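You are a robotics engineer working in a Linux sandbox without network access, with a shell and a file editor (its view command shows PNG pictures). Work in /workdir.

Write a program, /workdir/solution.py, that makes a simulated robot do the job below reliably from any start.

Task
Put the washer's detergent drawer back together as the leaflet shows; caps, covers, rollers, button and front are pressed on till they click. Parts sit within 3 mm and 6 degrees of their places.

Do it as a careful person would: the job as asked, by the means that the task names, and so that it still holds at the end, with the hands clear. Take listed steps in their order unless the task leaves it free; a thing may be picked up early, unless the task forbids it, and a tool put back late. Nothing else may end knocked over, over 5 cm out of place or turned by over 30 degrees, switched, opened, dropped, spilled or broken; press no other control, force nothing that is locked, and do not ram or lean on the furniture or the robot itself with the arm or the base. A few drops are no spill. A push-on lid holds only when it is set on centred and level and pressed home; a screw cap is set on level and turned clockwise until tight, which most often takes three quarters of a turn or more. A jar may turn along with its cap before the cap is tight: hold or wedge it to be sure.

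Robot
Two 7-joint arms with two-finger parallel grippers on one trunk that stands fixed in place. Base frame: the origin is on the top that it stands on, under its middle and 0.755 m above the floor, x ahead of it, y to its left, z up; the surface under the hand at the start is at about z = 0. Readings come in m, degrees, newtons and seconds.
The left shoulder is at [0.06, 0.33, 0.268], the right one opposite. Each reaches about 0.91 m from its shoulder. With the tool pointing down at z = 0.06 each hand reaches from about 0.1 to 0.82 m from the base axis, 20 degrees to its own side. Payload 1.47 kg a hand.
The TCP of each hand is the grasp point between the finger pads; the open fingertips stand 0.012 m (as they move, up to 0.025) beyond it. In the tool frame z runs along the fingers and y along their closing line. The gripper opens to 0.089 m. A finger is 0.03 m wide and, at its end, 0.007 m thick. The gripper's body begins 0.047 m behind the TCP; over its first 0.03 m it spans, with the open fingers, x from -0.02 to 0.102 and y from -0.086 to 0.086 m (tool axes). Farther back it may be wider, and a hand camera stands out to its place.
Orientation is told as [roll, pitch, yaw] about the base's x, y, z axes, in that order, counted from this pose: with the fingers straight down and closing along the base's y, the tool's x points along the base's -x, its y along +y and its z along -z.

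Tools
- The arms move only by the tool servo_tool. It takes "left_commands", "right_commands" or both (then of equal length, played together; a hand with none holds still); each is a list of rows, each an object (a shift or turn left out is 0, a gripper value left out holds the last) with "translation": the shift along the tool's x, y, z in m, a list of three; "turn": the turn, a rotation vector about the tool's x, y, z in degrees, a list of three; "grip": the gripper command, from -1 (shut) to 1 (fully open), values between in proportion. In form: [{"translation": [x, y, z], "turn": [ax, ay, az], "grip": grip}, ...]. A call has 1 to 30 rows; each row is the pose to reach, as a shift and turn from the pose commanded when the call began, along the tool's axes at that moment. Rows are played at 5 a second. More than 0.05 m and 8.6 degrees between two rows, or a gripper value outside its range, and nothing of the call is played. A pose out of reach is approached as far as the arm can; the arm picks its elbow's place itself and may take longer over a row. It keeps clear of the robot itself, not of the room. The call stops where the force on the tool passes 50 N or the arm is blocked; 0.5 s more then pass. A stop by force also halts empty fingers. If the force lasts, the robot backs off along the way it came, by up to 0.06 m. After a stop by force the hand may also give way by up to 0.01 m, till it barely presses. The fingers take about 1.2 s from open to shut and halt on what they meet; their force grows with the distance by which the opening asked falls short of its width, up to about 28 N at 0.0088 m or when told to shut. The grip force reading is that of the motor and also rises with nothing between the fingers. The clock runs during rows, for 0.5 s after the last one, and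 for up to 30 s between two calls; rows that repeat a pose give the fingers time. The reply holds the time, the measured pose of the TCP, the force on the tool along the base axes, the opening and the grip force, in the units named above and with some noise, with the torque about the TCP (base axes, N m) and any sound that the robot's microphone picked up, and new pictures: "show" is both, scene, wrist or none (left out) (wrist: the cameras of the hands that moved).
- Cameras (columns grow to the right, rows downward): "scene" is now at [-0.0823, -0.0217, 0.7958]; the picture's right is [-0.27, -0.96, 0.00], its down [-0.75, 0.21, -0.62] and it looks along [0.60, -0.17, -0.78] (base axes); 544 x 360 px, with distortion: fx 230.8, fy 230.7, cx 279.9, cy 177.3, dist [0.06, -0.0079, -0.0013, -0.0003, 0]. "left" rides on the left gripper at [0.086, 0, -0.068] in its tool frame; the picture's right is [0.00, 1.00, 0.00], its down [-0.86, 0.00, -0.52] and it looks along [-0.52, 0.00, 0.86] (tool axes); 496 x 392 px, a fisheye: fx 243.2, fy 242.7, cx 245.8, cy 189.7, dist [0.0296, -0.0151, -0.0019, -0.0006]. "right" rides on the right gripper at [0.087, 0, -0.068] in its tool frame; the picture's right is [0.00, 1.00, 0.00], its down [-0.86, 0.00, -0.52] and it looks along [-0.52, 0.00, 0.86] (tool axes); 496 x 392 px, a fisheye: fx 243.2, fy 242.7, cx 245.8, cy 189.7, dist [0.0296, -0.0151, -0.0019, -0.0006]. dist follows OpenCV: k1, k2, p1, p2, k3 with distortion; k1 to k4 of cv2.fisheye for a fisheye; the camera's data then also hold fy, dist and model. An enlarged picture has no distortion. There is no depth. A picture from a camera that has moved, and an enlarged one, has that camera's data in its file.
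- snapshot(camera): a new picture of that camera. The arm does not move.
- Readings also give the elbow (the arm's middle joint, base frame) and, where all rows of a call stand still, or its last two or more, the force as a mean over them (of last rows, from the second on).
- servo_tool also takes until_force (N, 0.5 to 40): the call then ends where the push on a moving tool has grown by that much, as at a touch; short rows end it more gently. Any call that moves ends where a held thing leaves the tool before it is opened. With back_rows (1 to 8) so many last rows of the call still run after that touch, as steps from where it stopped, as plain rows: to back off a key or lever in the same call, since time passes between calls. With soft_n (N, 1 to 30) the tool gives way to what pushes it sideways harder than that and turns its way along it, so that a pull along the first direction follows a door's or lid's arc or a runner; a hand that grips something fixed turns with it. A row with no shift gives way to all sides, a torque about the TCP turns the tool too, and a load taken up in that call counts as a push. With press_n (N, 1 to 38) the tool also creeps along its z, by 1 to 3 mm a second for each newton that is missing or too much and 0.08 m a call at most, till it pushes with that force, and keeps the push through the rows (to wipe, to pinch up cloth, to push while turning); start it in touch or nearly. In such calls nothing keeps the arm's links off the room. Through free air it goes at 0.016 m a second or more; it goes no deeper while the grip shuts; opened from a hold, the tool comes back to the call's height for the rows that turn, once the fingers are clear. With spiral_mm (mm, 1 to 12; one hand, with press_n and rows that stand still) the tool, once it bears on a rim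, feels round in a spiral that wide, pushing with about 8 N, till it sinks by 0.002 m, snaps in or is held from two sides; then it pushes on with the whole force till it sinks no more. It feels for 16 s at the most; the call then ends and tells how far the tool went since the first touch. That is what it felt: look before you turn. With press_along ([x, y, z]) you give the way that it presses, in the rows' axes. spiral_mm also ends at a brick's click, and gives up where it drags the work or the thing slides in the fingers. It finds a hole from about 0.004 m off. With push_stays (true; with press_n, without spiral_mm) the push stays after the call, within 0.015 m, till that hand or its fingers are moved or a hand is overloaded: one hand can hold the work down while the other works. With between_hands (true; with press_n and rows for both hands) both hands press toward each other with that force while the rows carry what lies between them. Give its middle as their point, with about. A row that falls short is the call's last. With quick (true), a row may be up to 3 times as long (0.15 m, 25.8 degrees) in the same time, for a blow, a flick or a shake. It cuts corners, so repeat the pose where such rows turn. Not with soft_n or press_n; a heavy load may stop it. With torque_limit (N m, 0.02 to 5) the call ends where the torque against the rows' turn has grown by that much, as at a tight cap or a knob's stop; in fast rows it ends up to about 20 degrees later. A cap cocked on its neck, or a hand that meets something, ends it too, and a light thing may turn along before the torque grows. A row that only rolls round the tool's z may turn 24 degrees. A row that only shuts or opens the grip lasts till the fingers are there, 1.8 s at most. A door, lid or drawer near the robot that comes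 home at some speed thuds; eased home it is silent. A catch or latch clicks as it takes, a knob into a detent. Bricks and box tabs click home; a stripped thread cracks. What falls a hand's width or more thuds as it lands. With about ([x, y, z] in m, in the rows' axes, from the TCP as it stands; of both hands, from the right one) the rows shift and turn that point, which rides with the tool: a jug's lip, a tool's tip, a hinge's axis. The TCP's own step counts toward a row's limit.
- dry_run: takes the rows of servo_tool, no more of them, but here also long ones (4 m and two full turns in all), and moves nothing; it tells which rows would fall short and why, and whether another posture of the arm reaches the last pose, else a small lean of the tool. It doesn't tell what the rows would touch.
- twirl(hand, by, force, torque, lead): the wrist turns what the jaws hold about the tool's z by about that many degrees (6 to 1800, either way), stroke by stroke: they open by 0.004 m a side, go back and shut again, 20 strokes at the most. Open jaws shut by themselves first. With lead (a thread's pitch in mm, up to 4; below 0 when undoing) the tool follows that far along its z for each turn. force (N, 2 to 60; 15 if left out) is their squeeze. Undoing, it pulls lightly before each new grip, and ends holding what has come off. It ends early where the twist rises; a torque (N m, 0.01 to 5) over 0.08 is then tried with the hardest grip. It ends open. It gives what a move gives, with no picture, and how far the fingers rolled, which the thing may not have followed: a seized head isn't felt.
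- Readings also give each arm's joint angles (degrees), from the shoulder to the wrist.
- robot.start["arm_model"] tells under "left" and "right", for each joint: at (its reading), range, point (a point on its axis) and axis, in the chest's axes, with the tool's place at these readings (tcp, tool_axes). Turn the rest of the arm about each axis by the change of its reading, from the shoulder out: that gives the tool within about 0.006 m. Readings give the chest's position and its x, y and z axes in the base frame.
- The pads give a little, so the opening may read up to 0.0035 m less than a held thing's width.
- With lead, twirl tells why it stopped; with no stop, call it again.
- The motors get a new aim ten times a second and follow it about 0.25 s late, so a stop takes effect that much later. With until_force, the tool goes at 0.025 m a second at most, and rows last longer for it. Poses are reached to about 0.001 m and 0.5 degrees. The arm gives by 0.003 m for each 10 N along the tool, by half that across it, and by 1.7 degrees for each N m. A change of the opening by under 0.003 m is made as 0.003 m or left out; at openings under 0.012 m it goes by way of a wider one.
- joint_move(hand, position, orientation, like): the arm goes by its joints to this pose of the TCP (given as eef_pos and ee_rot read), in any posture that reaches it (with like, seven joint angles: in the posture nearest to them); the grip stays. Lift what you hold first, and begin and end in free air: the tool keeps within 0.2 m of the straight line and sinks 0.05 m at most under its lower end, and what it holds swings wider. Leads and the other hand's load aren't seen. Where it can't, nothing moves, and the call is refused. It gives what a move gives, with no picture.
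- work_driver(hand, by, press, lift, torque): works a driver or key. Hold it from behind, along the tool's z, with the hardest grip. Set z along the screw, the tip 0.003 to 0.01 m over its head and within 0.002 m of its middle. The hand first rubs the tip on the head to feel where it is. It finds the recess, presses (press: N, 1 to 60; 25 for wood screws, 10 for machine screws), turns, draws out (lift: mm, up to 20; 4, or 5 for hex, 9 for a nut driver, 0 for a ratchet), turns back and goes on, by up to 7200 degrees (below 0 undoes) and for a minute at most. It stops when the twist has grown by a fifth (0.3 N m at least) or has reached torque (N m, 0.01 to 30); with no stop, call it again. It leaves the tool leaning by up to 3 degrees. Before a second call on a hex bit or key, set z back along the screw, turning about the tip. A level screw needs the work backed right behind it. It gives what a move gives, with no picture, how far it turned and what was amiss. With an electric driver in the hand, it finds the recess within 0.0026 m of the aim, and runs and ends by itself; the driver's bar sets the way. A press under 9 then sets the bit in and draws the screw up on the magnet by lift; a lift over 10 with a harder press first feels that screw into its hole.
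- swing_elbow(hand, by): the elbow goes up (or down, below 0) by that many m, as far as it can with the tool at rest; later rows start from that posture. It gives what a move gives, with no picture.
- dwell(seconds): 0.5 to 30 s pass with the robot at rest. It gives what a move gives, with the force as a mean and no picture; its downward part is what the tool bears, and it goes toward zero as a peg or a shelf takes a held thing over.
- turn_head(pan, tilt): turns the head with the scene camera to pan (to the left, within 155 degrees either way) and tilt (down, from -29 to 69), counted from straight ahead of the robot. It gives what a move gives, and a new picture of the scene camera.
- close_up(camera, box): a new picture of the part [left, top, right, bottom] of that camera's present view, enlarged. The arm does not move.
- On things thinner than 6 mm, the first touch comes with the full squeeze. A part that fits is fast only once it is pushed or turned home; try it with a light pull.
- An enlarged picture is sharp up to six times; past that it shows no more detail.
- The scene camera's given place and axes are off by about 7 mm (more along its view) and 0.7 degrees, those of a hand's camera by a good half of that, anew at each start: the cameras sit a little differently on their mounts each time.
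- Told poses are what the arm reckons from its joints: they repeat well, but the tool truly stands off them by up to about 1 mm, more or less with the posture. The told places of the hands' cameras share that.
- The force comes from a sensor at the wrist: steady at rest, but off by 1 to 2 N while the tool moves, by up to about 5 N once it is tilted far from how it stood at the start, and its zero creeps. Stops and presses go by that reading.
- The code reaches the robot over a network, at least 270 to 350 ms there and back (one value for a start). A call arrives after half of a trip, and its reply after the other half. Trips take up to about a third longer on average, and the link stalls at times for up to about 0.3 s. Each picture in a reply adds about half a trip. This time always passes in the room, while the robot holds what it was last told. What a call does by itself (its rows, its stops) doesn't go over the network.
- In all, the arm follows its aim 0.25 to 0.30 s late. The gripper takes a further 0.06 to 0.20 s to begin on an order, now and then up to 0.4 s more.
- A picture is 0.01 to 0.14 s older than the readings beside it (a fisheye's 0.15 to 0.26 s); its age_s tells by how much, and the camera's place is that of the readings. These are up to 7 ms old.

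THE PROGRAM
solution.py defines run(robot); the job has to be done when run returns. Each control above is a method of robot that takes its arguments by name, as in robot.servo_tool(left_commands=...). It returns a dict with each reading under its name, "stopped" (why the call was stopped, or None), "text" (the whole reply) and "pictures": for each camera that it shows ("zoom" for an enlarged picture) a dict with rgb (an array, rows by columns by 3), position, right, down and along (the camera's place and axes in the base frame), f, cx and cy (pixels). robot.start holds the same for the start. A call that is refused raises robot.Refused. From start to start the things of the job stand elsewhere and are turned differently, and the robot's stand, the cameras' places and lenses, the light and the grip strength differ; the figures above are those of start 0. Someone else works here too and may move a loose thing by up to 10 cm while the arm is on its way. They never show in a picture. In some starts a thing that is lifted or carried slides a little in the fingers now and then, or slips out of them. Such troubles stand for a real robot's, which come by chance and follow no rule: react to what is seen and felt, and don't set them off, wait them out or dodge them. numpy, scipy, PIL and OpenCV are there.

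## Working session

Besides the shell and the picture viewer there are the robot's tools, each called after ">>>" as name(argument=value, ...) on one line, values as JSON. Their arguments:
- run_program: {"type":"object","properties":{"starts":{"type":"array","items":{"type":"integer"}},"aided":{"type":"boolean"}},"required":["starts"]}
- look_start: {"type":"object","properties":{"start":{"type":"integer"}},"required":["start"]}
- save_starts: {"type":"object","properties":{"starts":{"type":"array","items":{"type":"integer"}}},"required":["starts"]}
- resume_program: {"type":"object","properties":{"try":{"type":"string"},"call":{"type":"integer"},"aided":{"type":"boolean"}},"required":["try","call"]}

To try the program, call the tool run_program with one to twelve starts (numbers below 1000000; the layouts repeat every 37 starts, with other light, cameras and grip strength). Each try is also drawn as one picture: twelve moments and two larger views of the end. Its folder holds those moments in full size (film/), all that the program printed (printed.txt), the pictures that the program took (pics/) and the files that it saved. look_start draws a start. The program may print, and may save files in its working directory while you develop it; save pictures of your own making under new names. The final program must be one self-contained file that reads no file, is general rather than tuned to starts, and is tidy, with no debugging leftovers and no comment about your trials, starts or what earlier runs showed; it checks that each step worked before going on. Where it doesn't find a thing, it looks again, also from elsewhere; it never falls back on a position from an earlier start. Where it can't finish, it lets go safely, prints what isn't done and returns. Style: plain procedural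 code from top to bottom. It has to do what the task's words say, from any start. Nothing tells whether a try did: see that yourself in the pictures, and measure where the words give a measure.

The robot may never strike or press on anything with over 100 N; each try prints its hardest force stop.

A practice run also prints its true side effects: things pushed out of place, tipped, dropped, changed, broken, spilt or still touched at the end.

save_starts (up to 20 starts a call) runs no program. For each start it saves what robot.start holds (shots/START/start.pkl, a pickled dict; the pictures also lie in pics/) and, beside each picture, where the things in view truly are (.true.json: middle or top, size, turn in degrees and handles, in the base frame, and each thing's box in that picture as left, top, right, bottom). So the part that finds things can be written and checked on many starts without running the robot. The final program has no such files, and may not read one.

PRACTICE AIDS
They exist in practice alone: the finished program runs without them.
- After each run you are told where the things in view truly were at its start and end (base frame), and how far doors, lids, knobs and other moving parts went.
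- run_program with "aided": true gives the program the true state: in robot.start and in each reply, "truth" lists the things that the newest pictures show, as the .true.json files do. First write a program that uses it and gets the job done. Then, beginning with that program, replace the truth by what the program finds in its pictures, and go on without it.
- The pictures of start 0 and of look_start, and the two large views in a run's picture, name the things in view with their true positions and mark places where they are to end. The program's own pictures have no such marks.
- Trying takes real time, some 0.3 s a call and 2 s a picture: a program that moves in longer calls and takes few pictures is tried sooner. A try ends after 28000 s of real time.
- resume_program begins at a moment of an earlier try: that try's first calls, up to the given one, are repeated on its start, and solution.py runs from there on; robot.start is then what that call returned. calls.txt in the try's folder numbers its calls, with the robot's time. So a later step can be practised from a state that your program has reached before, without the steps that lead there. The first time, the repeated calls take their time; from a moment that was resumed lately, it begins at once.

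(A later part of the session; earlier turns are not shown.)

```bash
cd /workdir; cat src/a_shapes.py src/b_arms.py
```

```text
"""Puts the washer's detergent drawer back together.

Lengths are in mm, angles in degrees, and poses are 4 x 4 matrices in the robot's base frame.
Every thing is found by laying a model of its edges over the camera pictures. A check that fails
raises RuntimeError; the part is then looked for again, and its step is repeated.
"""
import cv2
import numpy as np
from numpy.linalg import inv, norm
from scipy.spatial.transform import Rotation

# ---------------------------------------------------------------------------------- frames

X, Y, Z = np.eye(3)


def frame(at=(0, 0, 0), turn=(0, 0, 0)):
    """The pose (or stack of poses) with this origin and this rotation vector."""
    at, turn = np.asarray(at, float), np.asarray(turn, float)
    pose = np.zeros(np.broadcast_shapes(at.shape, turn.shape)[:-1] + (4, 4))
    pose[..., :3, :3] = Rotation.from_rotvec(turn, degrees=True).as_matrix()
    pose[..., :3, 3] = at
    pose[..., 3, 3] = 1
    return pose


def spin(angle):
    return frame(turn=angle * Z)


def carry(pose, points):
    return np.asarray(points, float) @ pose[:3, :3].T + pose[:3, 3]


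def raised(pose, height):
    return frame(height * Z) @ pose


def turn_of(pose):
    return Rotation.from_matrix(pose[:3, :3]).as_rotvec(degrees=True)


def yaw_of(pose):
    return np.degrees(np.arctan2(pose[1, 0], pose[0, 0]))


def tilt_of(pose):
    return np.degrees(np.arccos(np.clip(pose[2, 2], -1, 1)))


def angle_between(a, b):
    return np.degrees(np.arccos(np.clip(unit(a) @ unit(b), -1, 1)))


def aligning(a, b):
    """The shortest turn that takes the direction a to b."""
    axis = np.cross(a, b)
    return frame(turn=angle_between(a, b) * unit(axis if norm(axis) > 1e-6 else np.cross(a, X + 2 * Y)))


def about(point, motion):
    """The motion with its turn taken about this point."""
    return frame(point) @ motion @ frame(-np.asarray(point))


def bearing(angle):
    return np.array([np.cos(np.radians(angle)), np.sin(np.radians(angle)), 0])


def unit(vectors):
    return vectors / np.maximum(norm(vectors, axis=-1, keepdims=True), 1e-9)


# ---------------------------------------------------------------------------------- shapes


def box(x0, x1, y0, y1, z0, z1):
    return [min(x0, x1), min(y0, y1), z0], [max(x0, x1), max(y0, y1), z1]


def drum(x, y, radius, z0, z1, top_radius=None):
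    return x, y, radius, top_radius or radius, z0, z1


def inside(shape, points, margin=0.0):
    """Which points lie in the shape grown by the margin."""
    points = points[:, None]
    low, high = shape["boxes"][:, 0] - margin, shape["boxes"][:, 1] + margin
    x, y, r0, r1, z0, z1 = shape["drums"].T
    z = points[..., 2]
    radius = r0 + (r1 - r0) * np.clip((z - z0) / (z1 - z0), 0, 1) + margin
    in_drum = (np.hypot(points[..., 0] - x, points[..., 1] - y) < radius) & (z > z0 - margin) & (z < z1 + margin)
    return ((points > low) & (points < high)).all(2).any(1) | in_drum.any(1)


def screened(shape, points, eye, shrink=0.15):
    """Which points the shape hides from the eye."""
    ray = eye - points
    ray = np.where(np.abs(ray) < 1e-6, 1e-6, ray)[:, None]
    points = points[:, None]
    a, b = (shape["boxes"][:, 0] + shrink - points) / ray, (shape["boxes"][:, 1] - shrink - points) / ray
    enter, leave = np.minimum(a, b).max(2), np.maximum(a, b).min(2)
    hidden = ((enter < leave) & (leave > 0) & (enter < 1)).any(1)
    x, y, r0, r1, z0, z1 = shape["drums"].T
    dx, dy = points[..., 0] - x, points[..., 1] - y
    square, mixed = ray[..., 0] ** 2 + ray[..., 1] ** 2, dx * ray[..., 0] + dy * ray[..., 1]
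    gap = mixed ** 2 - square * (dx ** 2 + dy ** 2 - (np.minimum(r0, r1) - shrink) ** 2)
    root = np.sqrt(np.maximum(gap, 0))
    a, b = (z0 + shrink - points[..., 2]) / ray[..., 2], (z1 - shrink - points[..., 2]) / ray[..., 2]
    enter = np.maximum((-mixed - root) / square, np.minimum(a, b))
    leave = np.minimum((-mixed + root) / square, np.maximum(a, b))
    return hidden | ((gap > 0) & (enter < leave) & (leave > 0) & (enter < 1)).any(1)


def steps(start, end, step):
    count = max(1, int(round(abs(end - start) / step)))
    return start + (np.arange(count) + 0.5) * (end - start) / count


def solid(boxes=(), drums=(), rings=(), step=1.5):
    """A shape made of boxes and upright drums, with points along its outer edges and on its skin."""
    shape = {"boxes": np.array(boxes, float).reshape(-1, 2, 3), "drums": np.array(drums, float).reshape(-1, 6)}
    points, along, skin = [], [], []
    for corners in shape["boxes"]:
        for axis in range(3):
            a, b = (axis + 1) % 3, (axis + 2) % 3
            run = steps(*corners[:, axis], step)
            across = [0.2 * (i * np.eye(3)[a] + j * np.eye(3)[b]) for i in (-1, 1) for j in (-1, 1)]
            for at_a in corners[:, a]:
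                for at_b in corners[:, b]:
                    edge = np.zeros((len(run), 3))
                    edge[:, axis], edge[:, a], edge[:, b] = run, at_a, at_b
                    edge = edge[sum(inside(shape, edge + shift).astype(int) for shift in across) == 1]
                    points.append(edge)
                    along.append(np.tile(np.eye(3)[axis], (len(edge), 1)))
        spans = [np.linspace(low, high, 2 + int((high - low) / (3 * step))) for low, high in corners.T]
        skin.append(np.stack(np.meshgrid(*spans), -1).reshape(-1, 3))
    circles = list(rings)
    for x, y, r0, r1, z0, z1 in shape["drums"]:
        circles += [(x, y, r0, z0), (x, y, r1, z1)]
        skin += [[x, y, z] + r0 * bearing(angle)[None] for z in np.linspace(z0, z1, 2 + int((z1 - z0) / (3 * step)))
                 for angle in range(0, 360, 30)]
    for x, y, radius, z in dict.fromkeys(circles):
        outward = np.array([bearing(angle) for angle in steps(0, 360, 57 * step / max(radius, 5))])
        edge = [x, y, z] + radius * outward
        if (x, y, radius, z) not in rings:
            free = ~inside(shape, edge + 0.3 * outward, 0.05)
            edge, outward = edge[free], outward[free]
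        points.append(edge)
        along.append(np.cross(Z, outward))
    skin = np.vstack(skin)
    shape.update(points=np.vstack(points), along=np.vstack(along), step=step, skin=skin[~inside(shape, skin, -0.3)],
                 middle=(skin.min(0) + skin.max(0)) / 2, radius=norm(np.ptp(skin, axis=0)) / 2)
    return shape


def walls(length, width, height, thick, floor):
    return [box(-length, length, -width, width, 0, floor)] + [
        wall for side in (-1, 1) for wall in (box(-length, length, side * width, side * (width - thick), 0, height),
                                              box(side * length, side * (length - thick), -width, width, 0, height))]


def drawer_shape():
    """The drawer: x runs toward its front, y to the left."""
    boxes, drums = walls(100, 78, 42, 3, 4) + [box(100, 123, -70, 70, 0, 4.5)], []
    for side in (-1, 1):
        boxes += [box(-100, 100, 28 * side, 31 * side, 0, 42), box(-8, -5, 31 * side, 75 * side, 0, 30),
                  box(-129, -100, 44 * side, 74 * side, 0, 23.5)]
        for x, y, foot, top in (-116, 59 * side, 23.5, 39), (112, 55 * side, 4, 34):
            drums += [drum(x, y, 4, foot, top - 2), drum(x, y, 4, top - 2, top, 2.5)]
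        for x, y, half in (-70, 0, 28), (20, 0, 28), (-55, -53, 22):
            for rib in (-1, 1):
                span = y + side * half, y + side * (half - 4)
                boxes += [box(x + 1.9 * rib, x + 4.9 * rib, *span, 3, 38), box(x + 3.7 * rib, x + 4.9 * rib, *span, 3, 42)]
    drums += [drum(-65, 53, 11, 3, 33), drum(-65, 53, 5, 33, 45), drum(-65, 53, 5, 45, 47, 3.5)]
    return solid(boxes, drums, step=2)


def divider_shape(half):
    return solid([box(-1.5, 1.5, -half, half, 4, 38), box(-1.5, 1.5, 3 - half, half - 3, 0, 4),
                  box(-1.5, 1.5, -12.8, 12.8, 38, 60)], step=1)


DRAWER = drawer_shape()
NARROW_DIVIDER, WIDE_DIVIDER = divider_shape(21.15), divider_shape(27.15)
CUP = solid(walls(50, 21.4, 52, 2.4, 2.4) + [box(-6, -3.6, -19, 19, 41, 52)],
            [drum(-28, 0, 5, 2.4, 40), drum(-28, 0, 5, 40, 42, 3.5)])
CAP = solid(drums=[drum(0, 0, 9, 0, 60.5), drum(0, 0, 9, 60.5, 62, 7.5)], rings=[(0, 0, 9.05, 39.5), (0, 0, 5.6, 0)], step=1)
COVER = solid([box(-25, 25, -18.5, 18.5, 0, 7), box(-28, 28, -21.5, 21.5, 7, 9.5), box(-15, 15, -2, 2, 9.5, 26)], step=1)
BUTTON = solid(drums=[drum(0, 0, 11, 0, 17.6), drum(0, 0, 15, 17.6, 26.7), drum(0, 0, 15, 26.7, 28, 13.6)], step=1)
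ROLLER = solid(drums=[drum(0, 0, 12, 0, 14)], rings=[(0, 0, 5.3, 0), (0, 0, 5.3, 14)], step=1)
FRONT = solid([box(-11, 11, -88, 88, 0, 70)], step=2)
TRAY = solid(walls(115, 130, 11, 4, 5), step=2)
HOLDER = solid([box(-6, 6, -16, 16, 0, 12)])
LEAFLET = solid([box(-150, 150, -210, 210, -4, 0)], step=5)


def fingertip(width):
    """How far the fingertips stand beyond the TCP at this opening."""
    return np.sqrt(55 ** 2 - (width / 2 - 8.9) ** 2) - 29.7


def hand_boxes(width):
    """The body, camera, fingers and knuckles of a hand, in its tool frame."""
    tip, boxes = fingertip(width), [box(-20, 20, -50, 50, -80, -47), box(-42, 42, -52, 52, -290, -80), box(20, 102, -22, 22, -110, -47)]
    for side in (-1, 1):
        for thick, begin, end in (7, 0, 13), (13, 13, 36), (22, 36, 52), (38, 52, 66), (46, 66, 90):
            boxes.append(box(-15, 15, side * width / 2, side * (width / 2 + thick), tip - end, tip - begin))
    return boxes


# ---------------------------------------------------------------------------------- arms

SHOULDER = {"left": np.array([60, 330, 268.0]), "right": np.array([60, -330, 268.0])}
FINGERS_DOWN = np.diag([-1.0, 1, -1, 1])
FULL_WIDTH = 88.8

link = {}       # the robot and its latest readings
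aims = {}       # the pose that each hand is commanded to
lenses = {}     # for each camera: a whole picture, its told place, the correction to that, and its colour cast


def ask(name, **arguments):
    reply = getattr(link["robot"], name)(**arguments)
    link.update(reply)
    return reply


def tool(hand):
    pose = frame(1000 * np.array(link[hand + "_eef_pos"]))
    pose[:3, :3] = Rotation.from_euler("xyz", link[hand + "_ee_rot"], degrees=True).as_matrix()
    return pose @ FINGERS_DOWN


def opening(hand):
    return 1000 * link[hand + "_width"]


def tool_pose(at, yaw, lean=0):
    """Fingers down, turned by the yaw, then leaning their tips toward the camera's side."""
    return frame(at) @ spin(yaw) @ frame(turn=lean * Y) @ FINGERS_DOWN


def outward(hand, at):
    return np.degrees(np.arctan2(at[1] - SHOULDER[hand][1], at[0] - SHOULDER[hand][0]))


def stance(hand, pose):
    """A tool pose as place, lean and yaw, the yaw counted so that no path crosses the wrist's stop."""
    axis = np.cross(-Z, pose[:3, 2])
    lean = unit(axis) * np.degrees(np.arctan2(norm(axis), -pose[2, 2]))
    stop = outward(hand, pose[:3, 3])
    yaw = (yaw_of(frame(turn=-lean) @ pose @ FINGERS_DOWN) - stop) % 360 + stop
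    return np.r_[pose[:3, 3], lean, yaw]


def reaches(hand, pose):
    arm = pose[:3, 3] - 247 * pose[:3, 2] - SHOULDER[hand]
    along = arm @ pose[:3, 2]
    wrist = np.hypot(along, norm(arm - along * pose[:3, 2]) - 76)
    return 200 < wrist < 632 and 30 < stance(hand, pose)[6] - outward(hand, pose[:3, 3]) < 330


def grip_value(width):
    return float(np.clip(2 * width / FULL_WIDTH - 1, -1, 1))


def move(hand, *goals, width=None, pace=35, rest=1, **options):
    """Takes the tool through the poses, at most pace mm a row. Returns the last reply."""
    path, here = [], stance(hand, aims[hand])
    for goal in goals:
        change = stance(hand, goal) - here
        count = int(max(1, np.ceil(norm(change[:3]) / pace), np.ceil((norm(change[3:6]) + abs(change[6])) / min(8, 2 * pace))))
        for step in here + change * np.arange(1, count + 1)[:, None] / count:
            path.append(frame(step[:3], step[3:6]) @ spin(step[6]) @ FINGERS_DOWN)
        path += path[-1:] * rest
        here = here + change
    while True:
        start = aims[hand]
        count = next((i for i, pose in enumerate(path[:30]) if norm(turn_of(inv(start) @ pose)) > 165), min(30, len(path)))
        rows = [{"translation": (step[:3, 3] / 1000).tolist(), "turn": turn_of(step).tolist()}
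                for step in inv(start) @ np.array(path[:count])]
        if width is not None:
            rows[0]["grip"] = grip_value(width)
        reply = ask("servo_tool", **{hand + "_commands": rows}, **options)
        if reply["stopped"]:
            aims[hand] = halted_at(hand, [start] + path[:count])
            return reply
        aims[hand], path = path[count - 1], path[count:]
        if not path:
            return reply


def halted_at(hand, path):
    """Where a stop has left the commanded pose: on the path, abreast of the tool."""
    between = [a @ frame(share * (inv(a) @ b)[:3, 3], share * turn_of(inv(a) @ b))
               for a, b in zip(path, path[1:]) for share in np.linspace(0, 1, 21)]
    nearest = min(between, key=lambda pose: offset(pose, tool(hand)))
    return nearest if offset(nearest, tool(hand)) < 4 else tool(hand)


def offset(pose, other):
    return norm(pose[:3, 3] - other[:3, 3]) + norm(turn_of(inv(pose) @ other))


def trim_aim(hand):
    """In free air the tool stands at its commanded pose, so their difference is an error in the reckoning."""
    error = inv(aims[hand]) @ tool(hand)
    share = 0.3 if offset(np.eye(4), error) < 2 else 1
    aims[hand] = aims[hand] @ frame(share * error[:3, 3], share * turn_of(error))


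def force(hand):
    return np.array(link[hand + "_contact_force"])


def set_fingers(hand, width):
    return ask("servo_tool", **{hand + "_commands": [{"grip": grip_value(width)}] * 3})


def unfold(hand, at):
    """Brings the arm into its elbow-up posture, with the camera on the far side of the hand."""
    swing = outward(hand, at) * (1 if hand == "right" else -1)
    ask("joint_move", hand=hand, position=(np.array(at) / 1000).tolist(), orientation=[0, 0, 180],
        like=[swing, 0, 0, 90, 0, 90, swing])
    aims[hand] = tool(hand)


# ---------------------------------------------------------------------------------- pictures


def camera_pose(picture):
    pose = frame(1000 * np.array(picture["position"]))
    pose[:3, :3] = Rotation.from_matrix(np.c_[picture["right"], picture["down"], picture["along"]]).as_matrix()
    return pose


def robot_parts():
    """Shapes and poses of the hands and arms, for what they hide."""
    parts = []
    for hand in SHOULDER:
        pose = tool(hand)
        parts.append(({"boxes": np.array(hand_boxes(opening(hand))), "drums": np.zeros((0, 6))}, pose))
        joints = [SHOULDER[hand] * [1, 1, 0], SHOULDER[hand], 1000 * np.array(link[hand + "_elbow"]), carry(pose, -247 * Z)]
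        for a, b in zip(joints, joints[1:]):
            limb = frame(a)
            limb[:3, :3] = Rotation.align_vectors([b - a], [Z])[0].as_matrix()
            parts.append(({"boxes": np.zeros((0, 2, 3)), "drums": np.array([drum(0, 0, 80, -50, norm(b - a) + 50)])}, limb))
    return parts


def look(camera, point, radius):
    """A close-up of the ball around the point."""
    lens = lenses[camera]
    whole = lens["picture"]
    ray = carry(inv((tool(camera) if camera in SHOULDER else np.eye(4)) @ lens["place"] @ lens["correction"]), point)
    spread = np.arctan2(norm(ray[:2]), ray[2]) + np.arctan(radius / norm(ray)) * np.array([-1, 1])
    if whole["model"] != "fisheye":
        spread = np.tan(spread.clip(-1.2, 1.2))
    spread = whole["f"] * spread * (1 + whole["dist"][0] * spread ** 2 + whole["dist"][1] * spread ** 4)
    half = np.clip(np.ptp(spread) / 2, 42, 150)
    size = np.array(whole["rgb"].shape[1::-1])
    middle = np.clip([whole["cx"], whole["cy"]] + spread.mean() * unit(ray[:2]), half, size - half)
    corners = [int(value) for value in np.r_[middle - half, middle + half]]
    picture = ask("close_up", camera=camera, box=corners)["pictures"]["zoom"]
    return {"rgb": np.asarray(picture["rgb"]), "f": picture["f"], "centre": np.array([picture["cx"], picture["cy"]]),
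            "told": camera_pose(picture), "camera": camera, "robot": robot_parts()}


def viewpoint(point, distance, yaw, slant, lean=0):
    """The tool pose from which the camera sees the point at this distance and slant from the vertical."""
    pose = tool_pose((0, 0, 0), yaw, lean)
    eye = point + distance * (np.cos(np.radians(slant)) * Z - np.sin(np.radians(slant)) * bearing(yaw))
    return frame(eye - carry(pose, lenses["right"]["place"][:3, 3])) @ pose


def connect(robot):
    link.clear()
    link.update(robot.start, robot=robot)
    aims.update({hand: tool(hand) for hand in SHOULDER})
    pictures = dict(robot.start["pictures"], **ask("turn_head", pan=-16, tilt=52)["pictures"])
    for camera, picture in pictures.items():
        lenses[camera] = {"picture": picture, "place": inv(aims.get(camera, np.eye(4))) @ camera_pose(picture),
                          "correction": np.eye(4), "white": np.array([1.1, 1, 0.9])}
```

```bash
cd /workdir; cat src/c_vision.py src/d_things.py src/e_finding.py
```

```text
# ---------------------------------------------------------------------------------- seeing

# Ranges of hue, saturation and value.
COLOURS = {
    "blue": ((193, 245), (0.12, 2), (0.06, 2)), "yellow": ((37, 78), (0.27, 2), (0.12, 2)),
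    "orange": ((20, 42), (0.36, 2), (0.33, 2)), "red": ((-20, 16), (0.42, 2), (0.12, 2)),
    "teal": ((147, 196), (0.27, 2), (0.1, 2)), "grey": ((-99, 399), (-1, 0.26), (0.17, 0.8)),
    "black": ((-99, 399), (-1, 0.3), (-1, 0.47)), "white": ((-99, 399), (-1, 0.24), (0.27, 2)),
    "green": ((95, 150), (0.2, 2), (0.08, 2))}
LEVEL = np.array([1, 1, 0, 0, 0, 1])


def eye_pose(view):
    return view["told"] @ lenses[view["camera"]]["correction"]


def project(view, points):
    seen = carry(inv(eye_pose(view)), points)
    return view["centre"] + view["f"] * seen[..., :2] / np.maximum(seen[..., 2:], 1)


def rays(view, pixels):
    return np.c_[(pixels - view["centre"]) / view["f"], np.ones(len(pixels))] @ eye_pose(view)[:3, :3].T


def pixel_size(view, point):
    return carry(inv(eye_pose(view)), point)[2] / view["f"]


def in_picture(view, pixels, border=6):
    return ((pixels > border) & (pixels < np.array(view["rgb"].shape[1::-1]) - 1 - border)).all(-1)


def smooth(view):
    if "smooth" not in view:
        view["smooth"] = cv2.GaussianBlur(view["rgb"].astype(np.float32), (0, 0), 0.9)
    return view["smooth"]


def likeness(view, colour):
    """For each pixel, from 0 to 1, how well it has this colour."""
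    if colour not in view:
        hue, saturation, value = cv2.split(cv2.cvtColor(smooth(view) / np.float32(255 * lenses[view["camera"]]["white"]), cv2.COLOR_RGB2HSV))
        view[colour] = 1
        for channel, (low, high), soft in zip(((hue + 60) % 360 - 60, saturation, value), COLOURS[colour], (6, 0.1, 0.1)):
            view[colour] = view[colour] * np.clip(np.minimum(channel - low, high - channel) / soft + 0.5, 0, 1)
    return view[colour]


def edge_distances(view):
    """For each of eight directions, how many pixels it is to the next edge that faces that way."""
    if "edges" not in view:
        gx, gy = (cv2.Sobel(smooth(view), cv2.CV_32F, 1 - i, i, scale=1 / 4) for i in (0, 1))
        xx, xy, yy = (cv2.GaussianBlur((a * b).sum(2), (0, 0), 0.8) for a, b in ((gx, gx), (gx, gy), (gy, gy)))
        strength, angle = np.hypot(xx - yy, 2 * xy) ** 0.5, np.arctan2(2 * xy, xx - yy) / 2
        rows, columns = np.indices(strength.shape, dtype=np.float32)
        ridge = strength > max(5, 2.5 * np.median(strength))
        for side in (-1, 1):
            ridge &= strength >= cv2.remap(strength, columns + side * np.cos(angle), rows + side * np.sin(angle), cv2.INTER_LINEAR)
        view["edges"] = np.array([cv2.distanceTransform(
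            1 - (ridge & (np.cos(2 * (angle - way * np.pi / 8)) > 0.7)).astype(np.uint8), cv2.DIST_L2, 3) for way in range(8)])
    return view["edges"]


def in_sight(view, points, others):
    """Which points lie in the picture, hidden neither by the robot nor by the other things."""
    eye = eye_pose(view)[:3, 3]
    seen = in_picture(view, project(view, points))
    for shape, pose in view["robot"] + list(others):
        back = inv(pose)
        if not inside(shape, carry(back, eye[None]))[0]:
            seen[seen] = ~screened(shape, carry(back, points[seen]), carry(back, eye))
    return seen


def outline(shape, pose, view, others=(), most=700):
    """The shape's visible edge points (in its own frame), their pixels and the edges' normals in the picture."""
    eye = carry(inv(pose), eye_pose(view)[:3, 3])
    points, along = [shape["points"]], [shape["along"]]
    for x, y, r0, r1, z0, z1 in shape["drums"][shape["drums"][:, 2] == shape["drums"][:, 3]]:
        toward = np.degrees(np.arctan2(eye[1] - y, eye[0] - x))
        half = np.degrees(np.arccos(min(1, r0 / (1e-6 + np.hypot(eye[0] - x, eye[1] - y)))))
        for side in (-1, 1):
            points.append(np.array([[x, y, z] for z in steps(z0, z1, shape["step"])]) + r0 * bearing(toward + side * half))
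            along.append(np.tile(Z, (len(points[-1]), 1)))
    points, along = np.vstack(points), np.vstack(along)
    keep = np.flatnonzero(in_picture(view, project(view, carry(pose, points)))
                          & (norm(np.cross(along, unit(points - eye)), axis=1) > 0.25))
    keep = keep[::1 + len(keep) // (2 * most)]
    keep = keep[~screened(shape, points[keep], eye)]
    keep = keep[in_sight(view, carry(pose, points[keep]), others)]
    pixels = project(view, carry(pose, points[keep]))
    run = unit(project(view, carry(pose, points[keep] + 0.3 * along[keep])) - pixels)
    return points[keep], pixels, run[:, ::-1] * [-1, 1]


def probes(shape, pose, view, others=(), most=130):
    """Edge points with their directions, and points just inside and just outside the shape's image."""
    points, pixels, normals = outline(shape, pose, view, others, most)
    eye, points = eye_pose(view), carry(pose, points)
    ways = np.arctan2(normals[:, 1], normals[:, 0])
    across = normals @ eye[:3, :2].T
    size = pixel_size(view, carry(pose, shape["middle"]))
    beside = []
    for gap, wanted in (max(1.2, 1.2 * size), True), (max(2.5, 3 * size), False):
        both = np.vstack([points + gap * across, points - gap * across])
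        far = carry(inv(pose), 3 * both - 2 * eye[:3, 3])
        beside.append(both[screened(shape, far, carry(inv(pose), eye[:3, 3]), 0) == wanted])
    inner, outer = beside[0][::2], beside[1]
    return points, ways, inner, outer[in_sight(view, outer, others)]


def agreement(view, colour, probe, motions, tolerance):
    """How well edges and colour bear out the probes after each of these motions."""
    points, ways, inner, outer = probe
    if min(len(points), len(inner)) < 6:
        return np.zeros(len(motions))
    to_eye = (inv(eye_pose(view)) @ motions)[:, :3].astype(np.float32)
    seen = to_eye[:, :, :3] @ np.vstack([points, inner, outer]).T.astype(np.float32) + to_eye[:, :, 3:]
    scale = view["f"] / np.maximum(seen[:, 2], 1)
    height, width = view["rgb"].shape[:2]
    columns = (seen[:, 0] * scale + (view["centre"][0] + 0.5)).clip(0, width - 1).astype(np.int32)
    rows = (seen[:, 1] * scale + (view["centre"][1] + 0.5)).clip(0, height - 1).astype(np.int32)
    count, turn = len(points), to_eye[:, :2, :3] @ eye_pose(view)[:3, :2]
    roll = np.arctan2(turn[:, 1, :1] - turn[:, 0, 1:], turn[:, 0, :1] + turn[:, 1, 1:])
    ways = ((ways + roll) * (8 / np.pi) + 16.5).astype(np.int32) & 7
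    reach = max(1.5, tolerance / pixel_size(view, points.mean(0)))
    on_edge = np.maximum(0, 1 - (edge_distances(view)[ways, rows[:, :count], columns[:, :count]] / reach) ** 2).mean(1)
    like = likeness(view, colour)[rows[:, count:], columns[:, count:]]
    return on_edge + 0.6 * like[:, :len(inner)].mean(1) - 0.4 * like[:, len(inner):].sum(1) / max(1, len(outer))


def nudged(basis, twists):
    """The motions that shift and turn by these twists along and about the axes of the basis."""
    return basis @ frame(twists[..., :3], twists[..., 3:]) @ inv(basis)


def hunt(shape, colour, pose, views, slack, basis=None, others=(), tries=700):
    """The pose near the given one that agrees best with the views; slack says how far each of six motions may go."""
    basis = frame(carry(pose, shape["middle"])) if basis is None else basis
    dice, slack = np.random.default_rng(0), np.asarray(slack, float)
    marks = [probes(shape, pose, view, others) for view in views]
    sway = max(slack[:3].max(), np.radians(slack[3:].max()) * shape["radius"] / 2)
    twists = np.zeros((1, 6))
    for scale in 1, 0.4, 0.16, 0.07:
        twists = np.vstack([twists, twists[dice.integers(len(twists), size=tries)] + scale * slack * dice.normal(size=(tries, 6))])
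        motions = nudged(basis, twists)
        score = np.mean([agreement(view, colour, probe, motions, 0.7 * scale * sway) for view, probe in zip(views, marks)], 0)
        score -= 0.01 * ((twists / np.maximum(slack, 1e-6)) ** 2).sum(1)
        twists = twists[np.argsort(-score)[:12]]
    return nudged(basis, twists[0]) @ pose


def match(shape, pose, view, others, reach):
    """For each visible edge point, the picture's edge within reach (pixels): points, pixels, normals and weights."""
    points, pixels, normals = outline(shape, pose, view, others)
    if not len(points):
        return points, pixels, normals, np.zeros(0)
    offsets = np.arange(-reach - 1.5, reach + 1.6, 0.5)
    profile = 0
    for aside in -3, -1.5, 0, 1.5, 3:
        spots = ((pixels + aside * normals[:, ::-1] * [1, -1])[:, None] + offsets[:, None] * normals[:, None]).astype(np.float32)
        profile = profile + cv2.remap(smooth(view), spots[..., 0], spots[..., 1], cv2.INTER_LINEAR, borderMode=cv2.BORDER_REPLICATE) / 5
    slope = norm(profile[:, 4:] - profile[:, :-4], axis=2)
    offsets = offsets[3:-3]
    peaks = np.where((slope[:, 1:-1] > slope[:, :-2]) & (slope[:, 1:-1] >= slope[:, 2:]), slope[:, 1:-1], 0)
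    best, each = (peaks * np.exp(-1.4 * (offsets / reach) ** 2)).argmax(1), np.arange(len(points))
    before, top, after = (slope[each, best + i] for i in range(3))
    found = offsets[best] + np.clip(0.25 * (before - after) / np.minimum(before - 2 * top + after, -1e-6), -0.25, 0.25)
    return points, pixels + found[:, None] * normals, normals, np.clip((peaks[each, best] - 4) / 10, 0, 1)


def solve(pose, views, matches, slack, basis, scatter, lens_slack=np.zeros(6)):
    """The twist of the thing, and of the camera on its mount, that lays the edge points best on their matches."""
    slack = np.r_[slack, lens_slack]
    free, twist = slack > 0, np.zeros(12)
    for _ in range(5):
        normal, pull = np.diag(1 / slack[free] ** 2), -twist[free] / slack[free] ** 2
        for view, (points, pixels, normals, weights) in zip(views, matches):
            to_eye = inv(eye_pose(view) @ frame(twist[6:9], twist[9:]))
            seen = carry(to_eye @ nudged(basis, twist[:6]) @ pose, points)
            flat, axes = seen[:, :2] / seen[:, 2:], to_eye @ basis
            miss = ((pixels - view["centre"] - view["f"] * flat) * normals).sum(1)
            slope = view["f"] / seen[:, 2:] * np.c_[normals, -(normals * flat).sum(1)]
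            change = np.c_[slope @ axes[:3, :3], np.radians(np.cross(seen - axes[:3, 3], slope) @ axes[:3, :3]),
                           -slope, -np.radians(np.cross(seen, slope))][:, free]
            weights = weights / (1 + (miss / scatter) ** 2) * min(1, 150 / max(1, len(miss)))
            normal, pull = normal + change.T @ (weights[:, None] * change), pull + change.T @ (weights * miss)
        twist[free] += np.linalg.solve(normal, pull)
    return twist


def refine(shape, pose, views, slack, basis=None, others=()):
    """Draws the pose onto the edges in the views."""
    basis = frame(carry(pose, shape["middle"])) if basis is None else basis
    fitted = pose
    for reach in 1.5, 0.9, 0.6:
        pixels = [max(2 + reach, reach / pixel_size(view, carry(pose, shape["middle"]))) for view in views]
        matches = [match(shape, fitted, view, others, within) for view, within in zip(views, pixels)]
        fitted = nudged(basis, solve(pose, views, matches, slack, basis, np.mean(pixels) / 4)[:6]) @ pose
    return fitted


def support(shape, colour, pose, views, others=()):
    """From 0 to 1, the share of the shape's visible edges that the views show, lessened where its colour is missing."""
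    shares, counts = [], []
    for view in views:
        near = max(1, 0.5 / pixel_size(view, carry(pose, shape["middle"])))
        points, pixels, normals, weights = match(shape, pose, view, others, 2.5 * near)
        inner = probes(shape, pose, view, others)[2]
        if min(len(points), len(inner)) >= 12:
            miss = norm(pixels - project(view, carry(pose, points)), axis=1)
            columns, rows = np.round(project(view, inner)).astype(int).clip(0, np.array(view["rgb"].shape[1::-1]) - 1).T
            coloured = likeness(view, colour)[rows, columns].mean()
            shares.append(np.mean(np.minimum(1, 2 * weights) * (miss < near)) * min(1, coloured / 0.5))
            counts.append(len(points))
    return float(np.average(shares, weights=counts)) if shares else 0.0


def fit(shape, colour, pose, views, slack, basis=None, others=()):
    """The best pose near the given one, and its support."""
    pose = refine(shape, hunt(shape, colour, pose, views, slack, basis, others), views, slack, basis, others)
    return pose, support(shape, colour, pose, views, others)


def patches(view, colour, radius, grid):
    """Lines of sight, about grid mm apart, through each patch of the colour that is large enough for this radius."""
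    ahead = rays(view, np.array([view["rgb"].shape[1::-1]]) / 2)[0]
    size = eye_pose(view)[2, 3] / max(0.3, -ahead[2]) / view["f"]
    stride = max(1, int(grid / size))
    mask = cv2.morphologyEx((likeness(view, colour) > 0.4).astype(np.uint8), cv2.MORPH_OPEN, np.ones((2, 2)))
    _, labels, stats, _ = cv2.connectedComponentsWithStats(cv2.dilate(mask, np.ones((stride + 2, stride + 2))))
    for label in 1 + np.argsort(-stats[1:, cv2.CC_STAT_AREA])[:14]:
        if stats[label, cv2.CC_STAT_AREA] * size ** 2 > 0.12 * radius ** 2:
            sights = rays(view, stride * np.argwhere(labels[::stride, ::stride] == label)[:, ::-1])
            yield sights[sights[:, 2] < -0.2]


def candidates(shape, colour, view, heights, attitudes, rolls, others, within, most):
    """Poses at which the shape may lie, with its middle at one of the heights and in the circle (point, radius) within.
    attitudes(sight) lists the ways it may be turned; each is also rolled about the line of sight by the rolls."""
    grid, eye, found = np.clip(shape["radius"] / 9, 2.5, 7), eye_pose(view)[:3, 3], []
    for sights in patches(view, colour, shape["radius"], grid):
        for height in heights:
            spots = eye + sights * ((height - eye[2]) / sights[:, 2:])
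            spots = spots[norm((spots - within[0])[:, :2], axis=1) < within[1]]
            spots = spots[in_sight(view, spots, others)]
            if len(spots) < 3:
                continue
            spots = spots[::1 + len(spots) * len(rolls) // 8000]
            centre = spots[norm(spots - spots.mean(0), axis=1).argmin()]
            sight = unit(centre - eye)
            motions = (frame(spots)[:, None] @ frame(turn=np.outer(rolls, sight)) @ frame(-centre)).reshape(-1, 4, 4)
            for attitude in attitudes(sight):
                pose = frame(centre) @ attitude @ frame(-shape["middle"])
                score = agreement(view, colour, probes(shape, pose, view, most=70), motions, 1.3 * grid)
                found += [(score[i], motions[i] @ pose) for i in np.argsort(-score)[:3]]
    chosen = []
    for _, pose in sorted(found, key=lambda entry: -entry[0]):
        if len(chosen) < most and all(apart(shape, pose, other) > 3 * grid for other in chosen):
            chosen.append(pose)
    return chosen


def apart(shape, pose, other):
    """How far the shape's skin at most lies from where it is in the other pose."""
    points = shape["skin"][::1 + len(shape["skin"]) // 40]
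    return norm(carry(pose, points) - carry(other, points), axis=1).max()


# ---------------------------------------------------------------------------------- the things

things = {}     # by name: shape, colour, pose (None while unknown) and, for parts, how they are fitted


def thing(shape, colour, repeat):
    """repeat: the turn about its z after which it looks the same (0 if it is round)."""
    return {"shape": shape, "colour": colour, "repeat": repeat, "pose": None, "host": None, "fitted": False}


def part(shape, colour, repeat, host, seat, entry, grip, pinches, rests, heel=0, gape=None):
    """seat: its place on its host. entry: the height over the seat at which it meets the host.
    grip: how it is held for fitting: fingertips' place, yaw and width.
    pinches: where else it can be held: an axis to close along and the box between the pads.
    rests: how it can be set down: its upward axis, the turns it still needs then, and how far it may tilt.
    heel: half its length, if it goes in one end first. gape: the fingers' opening for pressing it, if it has to click."""
    return dict(thing(shape, colour, repeat), host=host, seat=frame(seat), entry=entry, grip=grip, pinches=pinches,
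                rests=rests, heel=heel, gape=gape, clicked=False)


def divider(shape, colour, x, y):
    half = shape["boxes"][0, 1, 1]
    pinches = [(0, box(-1.5, 1.5, -12.8, 12.8, 38, 60)), (1, box(-1.5, 1.5, -12.8, 12.8, 40, 60)),
               (0, box(-1.5, 1.5, -half, half, 4, 38)), (1, box(-1.5, 1.5, -half, half, 4, 38)), (2, box(-1.5, 1.5, -12.8, 12.8, 0, 60))]
    return part(shape, colour, 180, "drawer", (x, y, 4), 38, ((0, 0, 41), 90, 3), pinches, [(Z, 0, 1), (X, 1, 80), (-X, 1, 80)])


def cup(colour, y):
    body = box(-50, 50, -21.4, 21.4, 0, 52)
    rests = [(Z, 0, 20), (X, 1, 6), (-X, 1, 6), (Y, 2, 20), (-Y, 2, 20), (-Z, 2, 20)]
    return part(CUP, colour, 360, "drawer", (46, y, 4), 38, ((0, 0, 40.5), 0, 42.8), [(1, body), (2, body)], rests, heel=50)


def cap(colour):
    pinches = [(1, box(-1.5, 1.5, -9, 9, 2, 60)), (2, box(-6, 6, -6, 6, 0, 62))]
    return part(CAP, colour, 0, colour + " cup", (-28, 0, 8), 34, ((0, 0, 46), 0, 18), pinches, [(Z, 0, 1), (X, 1, 6), (-X, 1, 6)], gape=0)


def cover(colour):
    plate, tab = box(-28, 28, -21.5, 21.5, 7, 9.5), box(-15, 15, -2, 2, 9.5, 26)
    pinches = [(0, plate), (1, plate), (0, tab), (1, tab), (2, box(-15, 15, -2, 2, 0, 26))]
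    rests = [(Z, 0, 55)] + [(axis, 1, 45) for axis in (X, -X, Y, -Y)] + [(-Z, 2, 45)]
    return part(COVER, colour, 180, colour + " cup", (22, 0, 45), 7, ((0, 0, 11), 0, 4), pinches, rests, heel=25, gape=0)


def button():
    pinches = [(1, box(-1.5, 1.5, -15, 15, 17.6, 26.7)), (1, box(-1.5, 1.5, -11, 11, 0, 17)), (2, box(-8, 8, -8, 8, 0, 28))]
    rests = [(Z, 0, 15), (X, 1, 15), (-X, 1, 15), (-Z, 2, 15)]
    return part(BUTTON, "orange", 0, "drawer", (-65, 53, 34), 13, ((0, 0, 13), 0, 30), pinches, rests, gape=0)


def roller(y):
    pinches = [(1, box(-1.5, 1.5, -12, 12, 0, 14)), (2, box(-8, 8, -8, 8, 0, 14))]
    rests = [(Z, 0, 30), (-Z, 0, 30), (X, 1, 3), (-X, 1, 3)]
    return part(ROLLER, "black", 0, "drawer", (-116, y, 24), 15, ((0, 0, 1.5), 0, 24), pinches, rests, gape=11)


def front():
    body = box(-11, 11, -88, 88, 0, 70)
    rests = [(Z, 0, 1), (Y, 1, 1), (-Y, 1, 1), (X, 2, 20), (-X, 2, 20), (-Z, 2, 1)]
    return part(FRONT, "white", 360, "drawer", (112, 0, 5), 29, ((0, 0, 46), 90, 22), [(0, body), (2, body)], rests, gape=0)


def parts_in_order():
    """The parts, in the leaflet's order."""
    return {"red divider": divider(NARROW_DIVIDER, "red", -55, -53), "grey divider": divider(WIDE_DIVIDER, "grey", -70, 0),
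            "teal divider": divider(WIDE_DIVIDER, "teal", 20, 0), "blue cup": cup("blue", 53), "yellow cup": cup("yellow", -53),
            "blue cap": cap("blue"), "yellow cap": cap("yellow"), "blue cover": cover("blue"), "yellow cover": cover("yellow"),
            "button": button(), "left roller": roller(59), "right roller": roller(-59), "front": front()}


def others(*names):
    """Shapes and poses of all known things but the named ones."""
    return [(one["shape"], one["pose"]) for name, one in things.items() if name not in names and one["pose"] is not None]


def riders(name):
    """The parts that have been fitted to this thing, and to those."""
    return [rider for other, one in things.items() if one["host"] == name and one["fitted"] for rider in [other] + riders(other)]


def set_pose(name, pose):
    """Notes where the thing is now; what is fitted to it goes along."""
    for rider in riders(name):
        things[rider]["pose"] = pose @ inv(things[name]["pose"]) @ things[rider]["pose"]
    things[name]["pose"] = pose


def centre(name):
    return carry(things[name]["pose"], things[name]["shape"]["middle"])


def seat(name):
    return things[things[name]["host"]]["pose"] @ things[name]["seat"]


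def at_seat(name):
    """Whether the part is where it belongs, but for the last press."""
    one = things[name]
    error = inv(seat(name)) @ one["pose"]
    repeat = one["repeat"] or 1
    return (norm(carry(error, one["shape"]["middle"]) - one["shape"]["middle"]) < (2.5 if one["gape"] is None else 4)
            and tilt_of(error) < 5 and abs((yaw_of(error) + repeat / 2) % repeat - repeat / 2) < 5)


def floor_at(point):
    """The height of the table, or of the tray's or drawer's floor, under the point."""
    for shape, pose in others():
        if (shape is TRAY or shape is DRAWER) and (np.abs(carry(inv(pose), point)[:2]) < shape["boxes"][0, 1, :2]).all():
            return shape["boxes"][0, 1, 2]
    return 0


def settled(name, pose):
    """The pose without what is noise or makes no difference: flat where it is nearly flat, and a round part's y level."""
    one = things[name]
    shape, middle = one["shape"], carry(pose, one["shape"]["middle"])
    if shape is ROLLER and tilt_of(pose) > 90:
        pose = pose @ about(shape["middle"], frame(turn=180 * X))
    if not one["repeat"]:
        pose = pose @ spin(np.degrees(np.arctan2(pose[2, 1], pose[2, 0])))
    upward = max(np.vstack([pose[:3, :3].T, -pose[:3, :3].T]), key=lambda axis: axis[2])
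    if angle_between(upward, Z) < 3.5:
        pose = about(middle, aligning(upward, Z)) @ pose
    gap = carry(pose, shape["skin"])[:, 2].min() - floor_at(middle)
    return raised(pose, -gap) if gap < 2.5 else pose


def obstacles(*names):
    """Points on all known things but the named ones, floors left out."""
    points = np.vstack([np.zeros((0, 3))] + [carry(pose, shape["skin"]) for shape, pose in others(*names)])
    return points[points[:, 2] > 5.6]


def clearance(hand, pose, width, points):
    """The gap between the hand and wrist at this tool pose and the nearest of the points, 20 at the most."""
    gap = norm(points - wrist(hand, pose), axis=1).min(initial=85) - 65
    points, boxes = carry(inv(pose), points), np.array(hand_boxes(width))
    points = points[(points[:, 2] < 45) & (np.abs(points[:, 1]) < 110) & (np.abs(points[:, 0] - 30) < 92)][:, None]
    return np.maximum(boxes[:, 0] - points, points - boxes[:, 1]).max(2).min(initial=gap)


def lowest(pose, width):
    """The height of the hand's lowest point at this tool pose."""
    boxes = np.array(hand_boxes(width))
    return pose[2, 3] + (boxes * pose[2, :3]).min(1).sum(1).min()


# ---------------------------------------------------------------------------------- finding


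def refit(name, views, slack, basis=None):
    one = things[name]
    return fit(one["shape"], one["colour"], one["pose"], views, slack, basis, others(name))


def search_upright(name, views, within):
    """Poses at which the thing may stand, each with its support in the views, the best first."""
    shape, colour, repeat = (things[name][key] for key in ("shape", "colour", "repeat"))
    around, large = others(name, *riders(name)), shape["radius"] > 120
    turns = [spin(yaw) for yaw in range(0, repeat or 1, 5 if shape["radius"] > 80 else 10)]
    poses = candidates(shape, colour, views[0], [shape["middle"][2] + (0 if large else 4)], lambda sight: turns, [0], around, within, 6)
    if repeat == 360:
        poses += [pose @ about(shape["middle"], spin(180)) for pose in poses[:2]]
    found = []
    for pose in poses:
        pose, seen = fit(shape, colour, pose, views[:1], [5, 5, 5, 0.5, 0.5, 3] if large else [3, 3, 0, 0, 0, 5 * bool(repeat)], others=around)
        also = [fit(shape, colour, pose, [view], [2, 2, 0, 0, 0, bool(repeat)], others=around)[1] for view in views[1:]]
        found.append((pose, np.mean([seen] + also)))
    return sorted(found, key=lambda entry: -entry[1])


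def search_tumbled(name, views, heights, within):
    """Poses at which the part may lie in any way, each with its support in the views, the best first."""
    shape, colour, repeat = (things[name][key] for key in ("shape", "colour", "repeat"))
    around = others(name)
    sides = [np.sin(np.radians(polar)) * bearing(azimuth) + np.cos(np.radians(polar)) * Z for polar in range(0, 181, 18)
             for azimuth in (steps(0, repeat, 20 / max(0.01, np.sin(np.radians(polar)))) if repeat else [0])]
    poses = candidates(shape, colour, views[0], heights, lambda sight: [aligning(side, sight) for side in sides],
                       np.arange(0, 360, 12), around, within, 16)
    found = []
    for pose in poses:
        for seen_in, slack in (views[:1], [3, 3, 8, 8, 8, 5]), (views, [1, 1, 12, 3, 3, 2]), (views, [1.5, 1.5, 1.5, 4, 4, 4]):
            middle = carry(pose, shape["middle"])
            pose, seen = fit(shape, colour, pose, seen_in, slack, frame(middle) @ aligning(Z, middle - eye_pose(views[0])[:3, 3]), around)
        if carry(pose, shape["skin"])[:, 2].min() > -6:
            found.append((pose, seen))
    return sorted(found, key=lambda entry: -entry[1])


def recess_shows(pose, views):
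    """Above 0 if the views show the front's dark recess where this pose has it, below 0 if they show none there."""
    evidence = 0
    for view in views:
        shades = []
        for spots in [(11, y, 20) for y in range(-42, 43, 6)], [(11, y, 20) for y in (-78, -70, -62, 62, 70, 78)]:
            spots = carry(pose, spots)
            columns, rows = project(view, spots[in_sight(view, spots, others("front"))]).astype(int).T
            shades.append(smooth(view)[rows, columns].mean(1))
        if min(map(len, shades)) >= 3 and angle_between(pose[:3, 0], eye_pose(view)[:3, 3] - carry(pose, (11, 0, 20))) < 80:
            evidence += 0.8 - np.median(shades[0]) / np.median(shades[1])
    return evidence


def right_way_round(name, pose, views):
    """Of the pose and those half a turn from it, which look much alike, the one that the views bear out, and its support."""
    shape, colour = things[name]["shape"], things[name]["colour"]
    poses = sorted((pose @ about(shape["middle"], frame(turn=180 * axis)) for axis in (0 * X, X, Y, Z)), key=tilt_of)
    if shape is FRONT:
        poses = [max(poses, key=lambda one: recess_shows(one, views))]
    return max((fit(shape, colour, one, views, [1.5, 1.5, 1.5, 2, 2, 2], others=others(name)) for one in poses), key=lambda entry: entry[1])
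```

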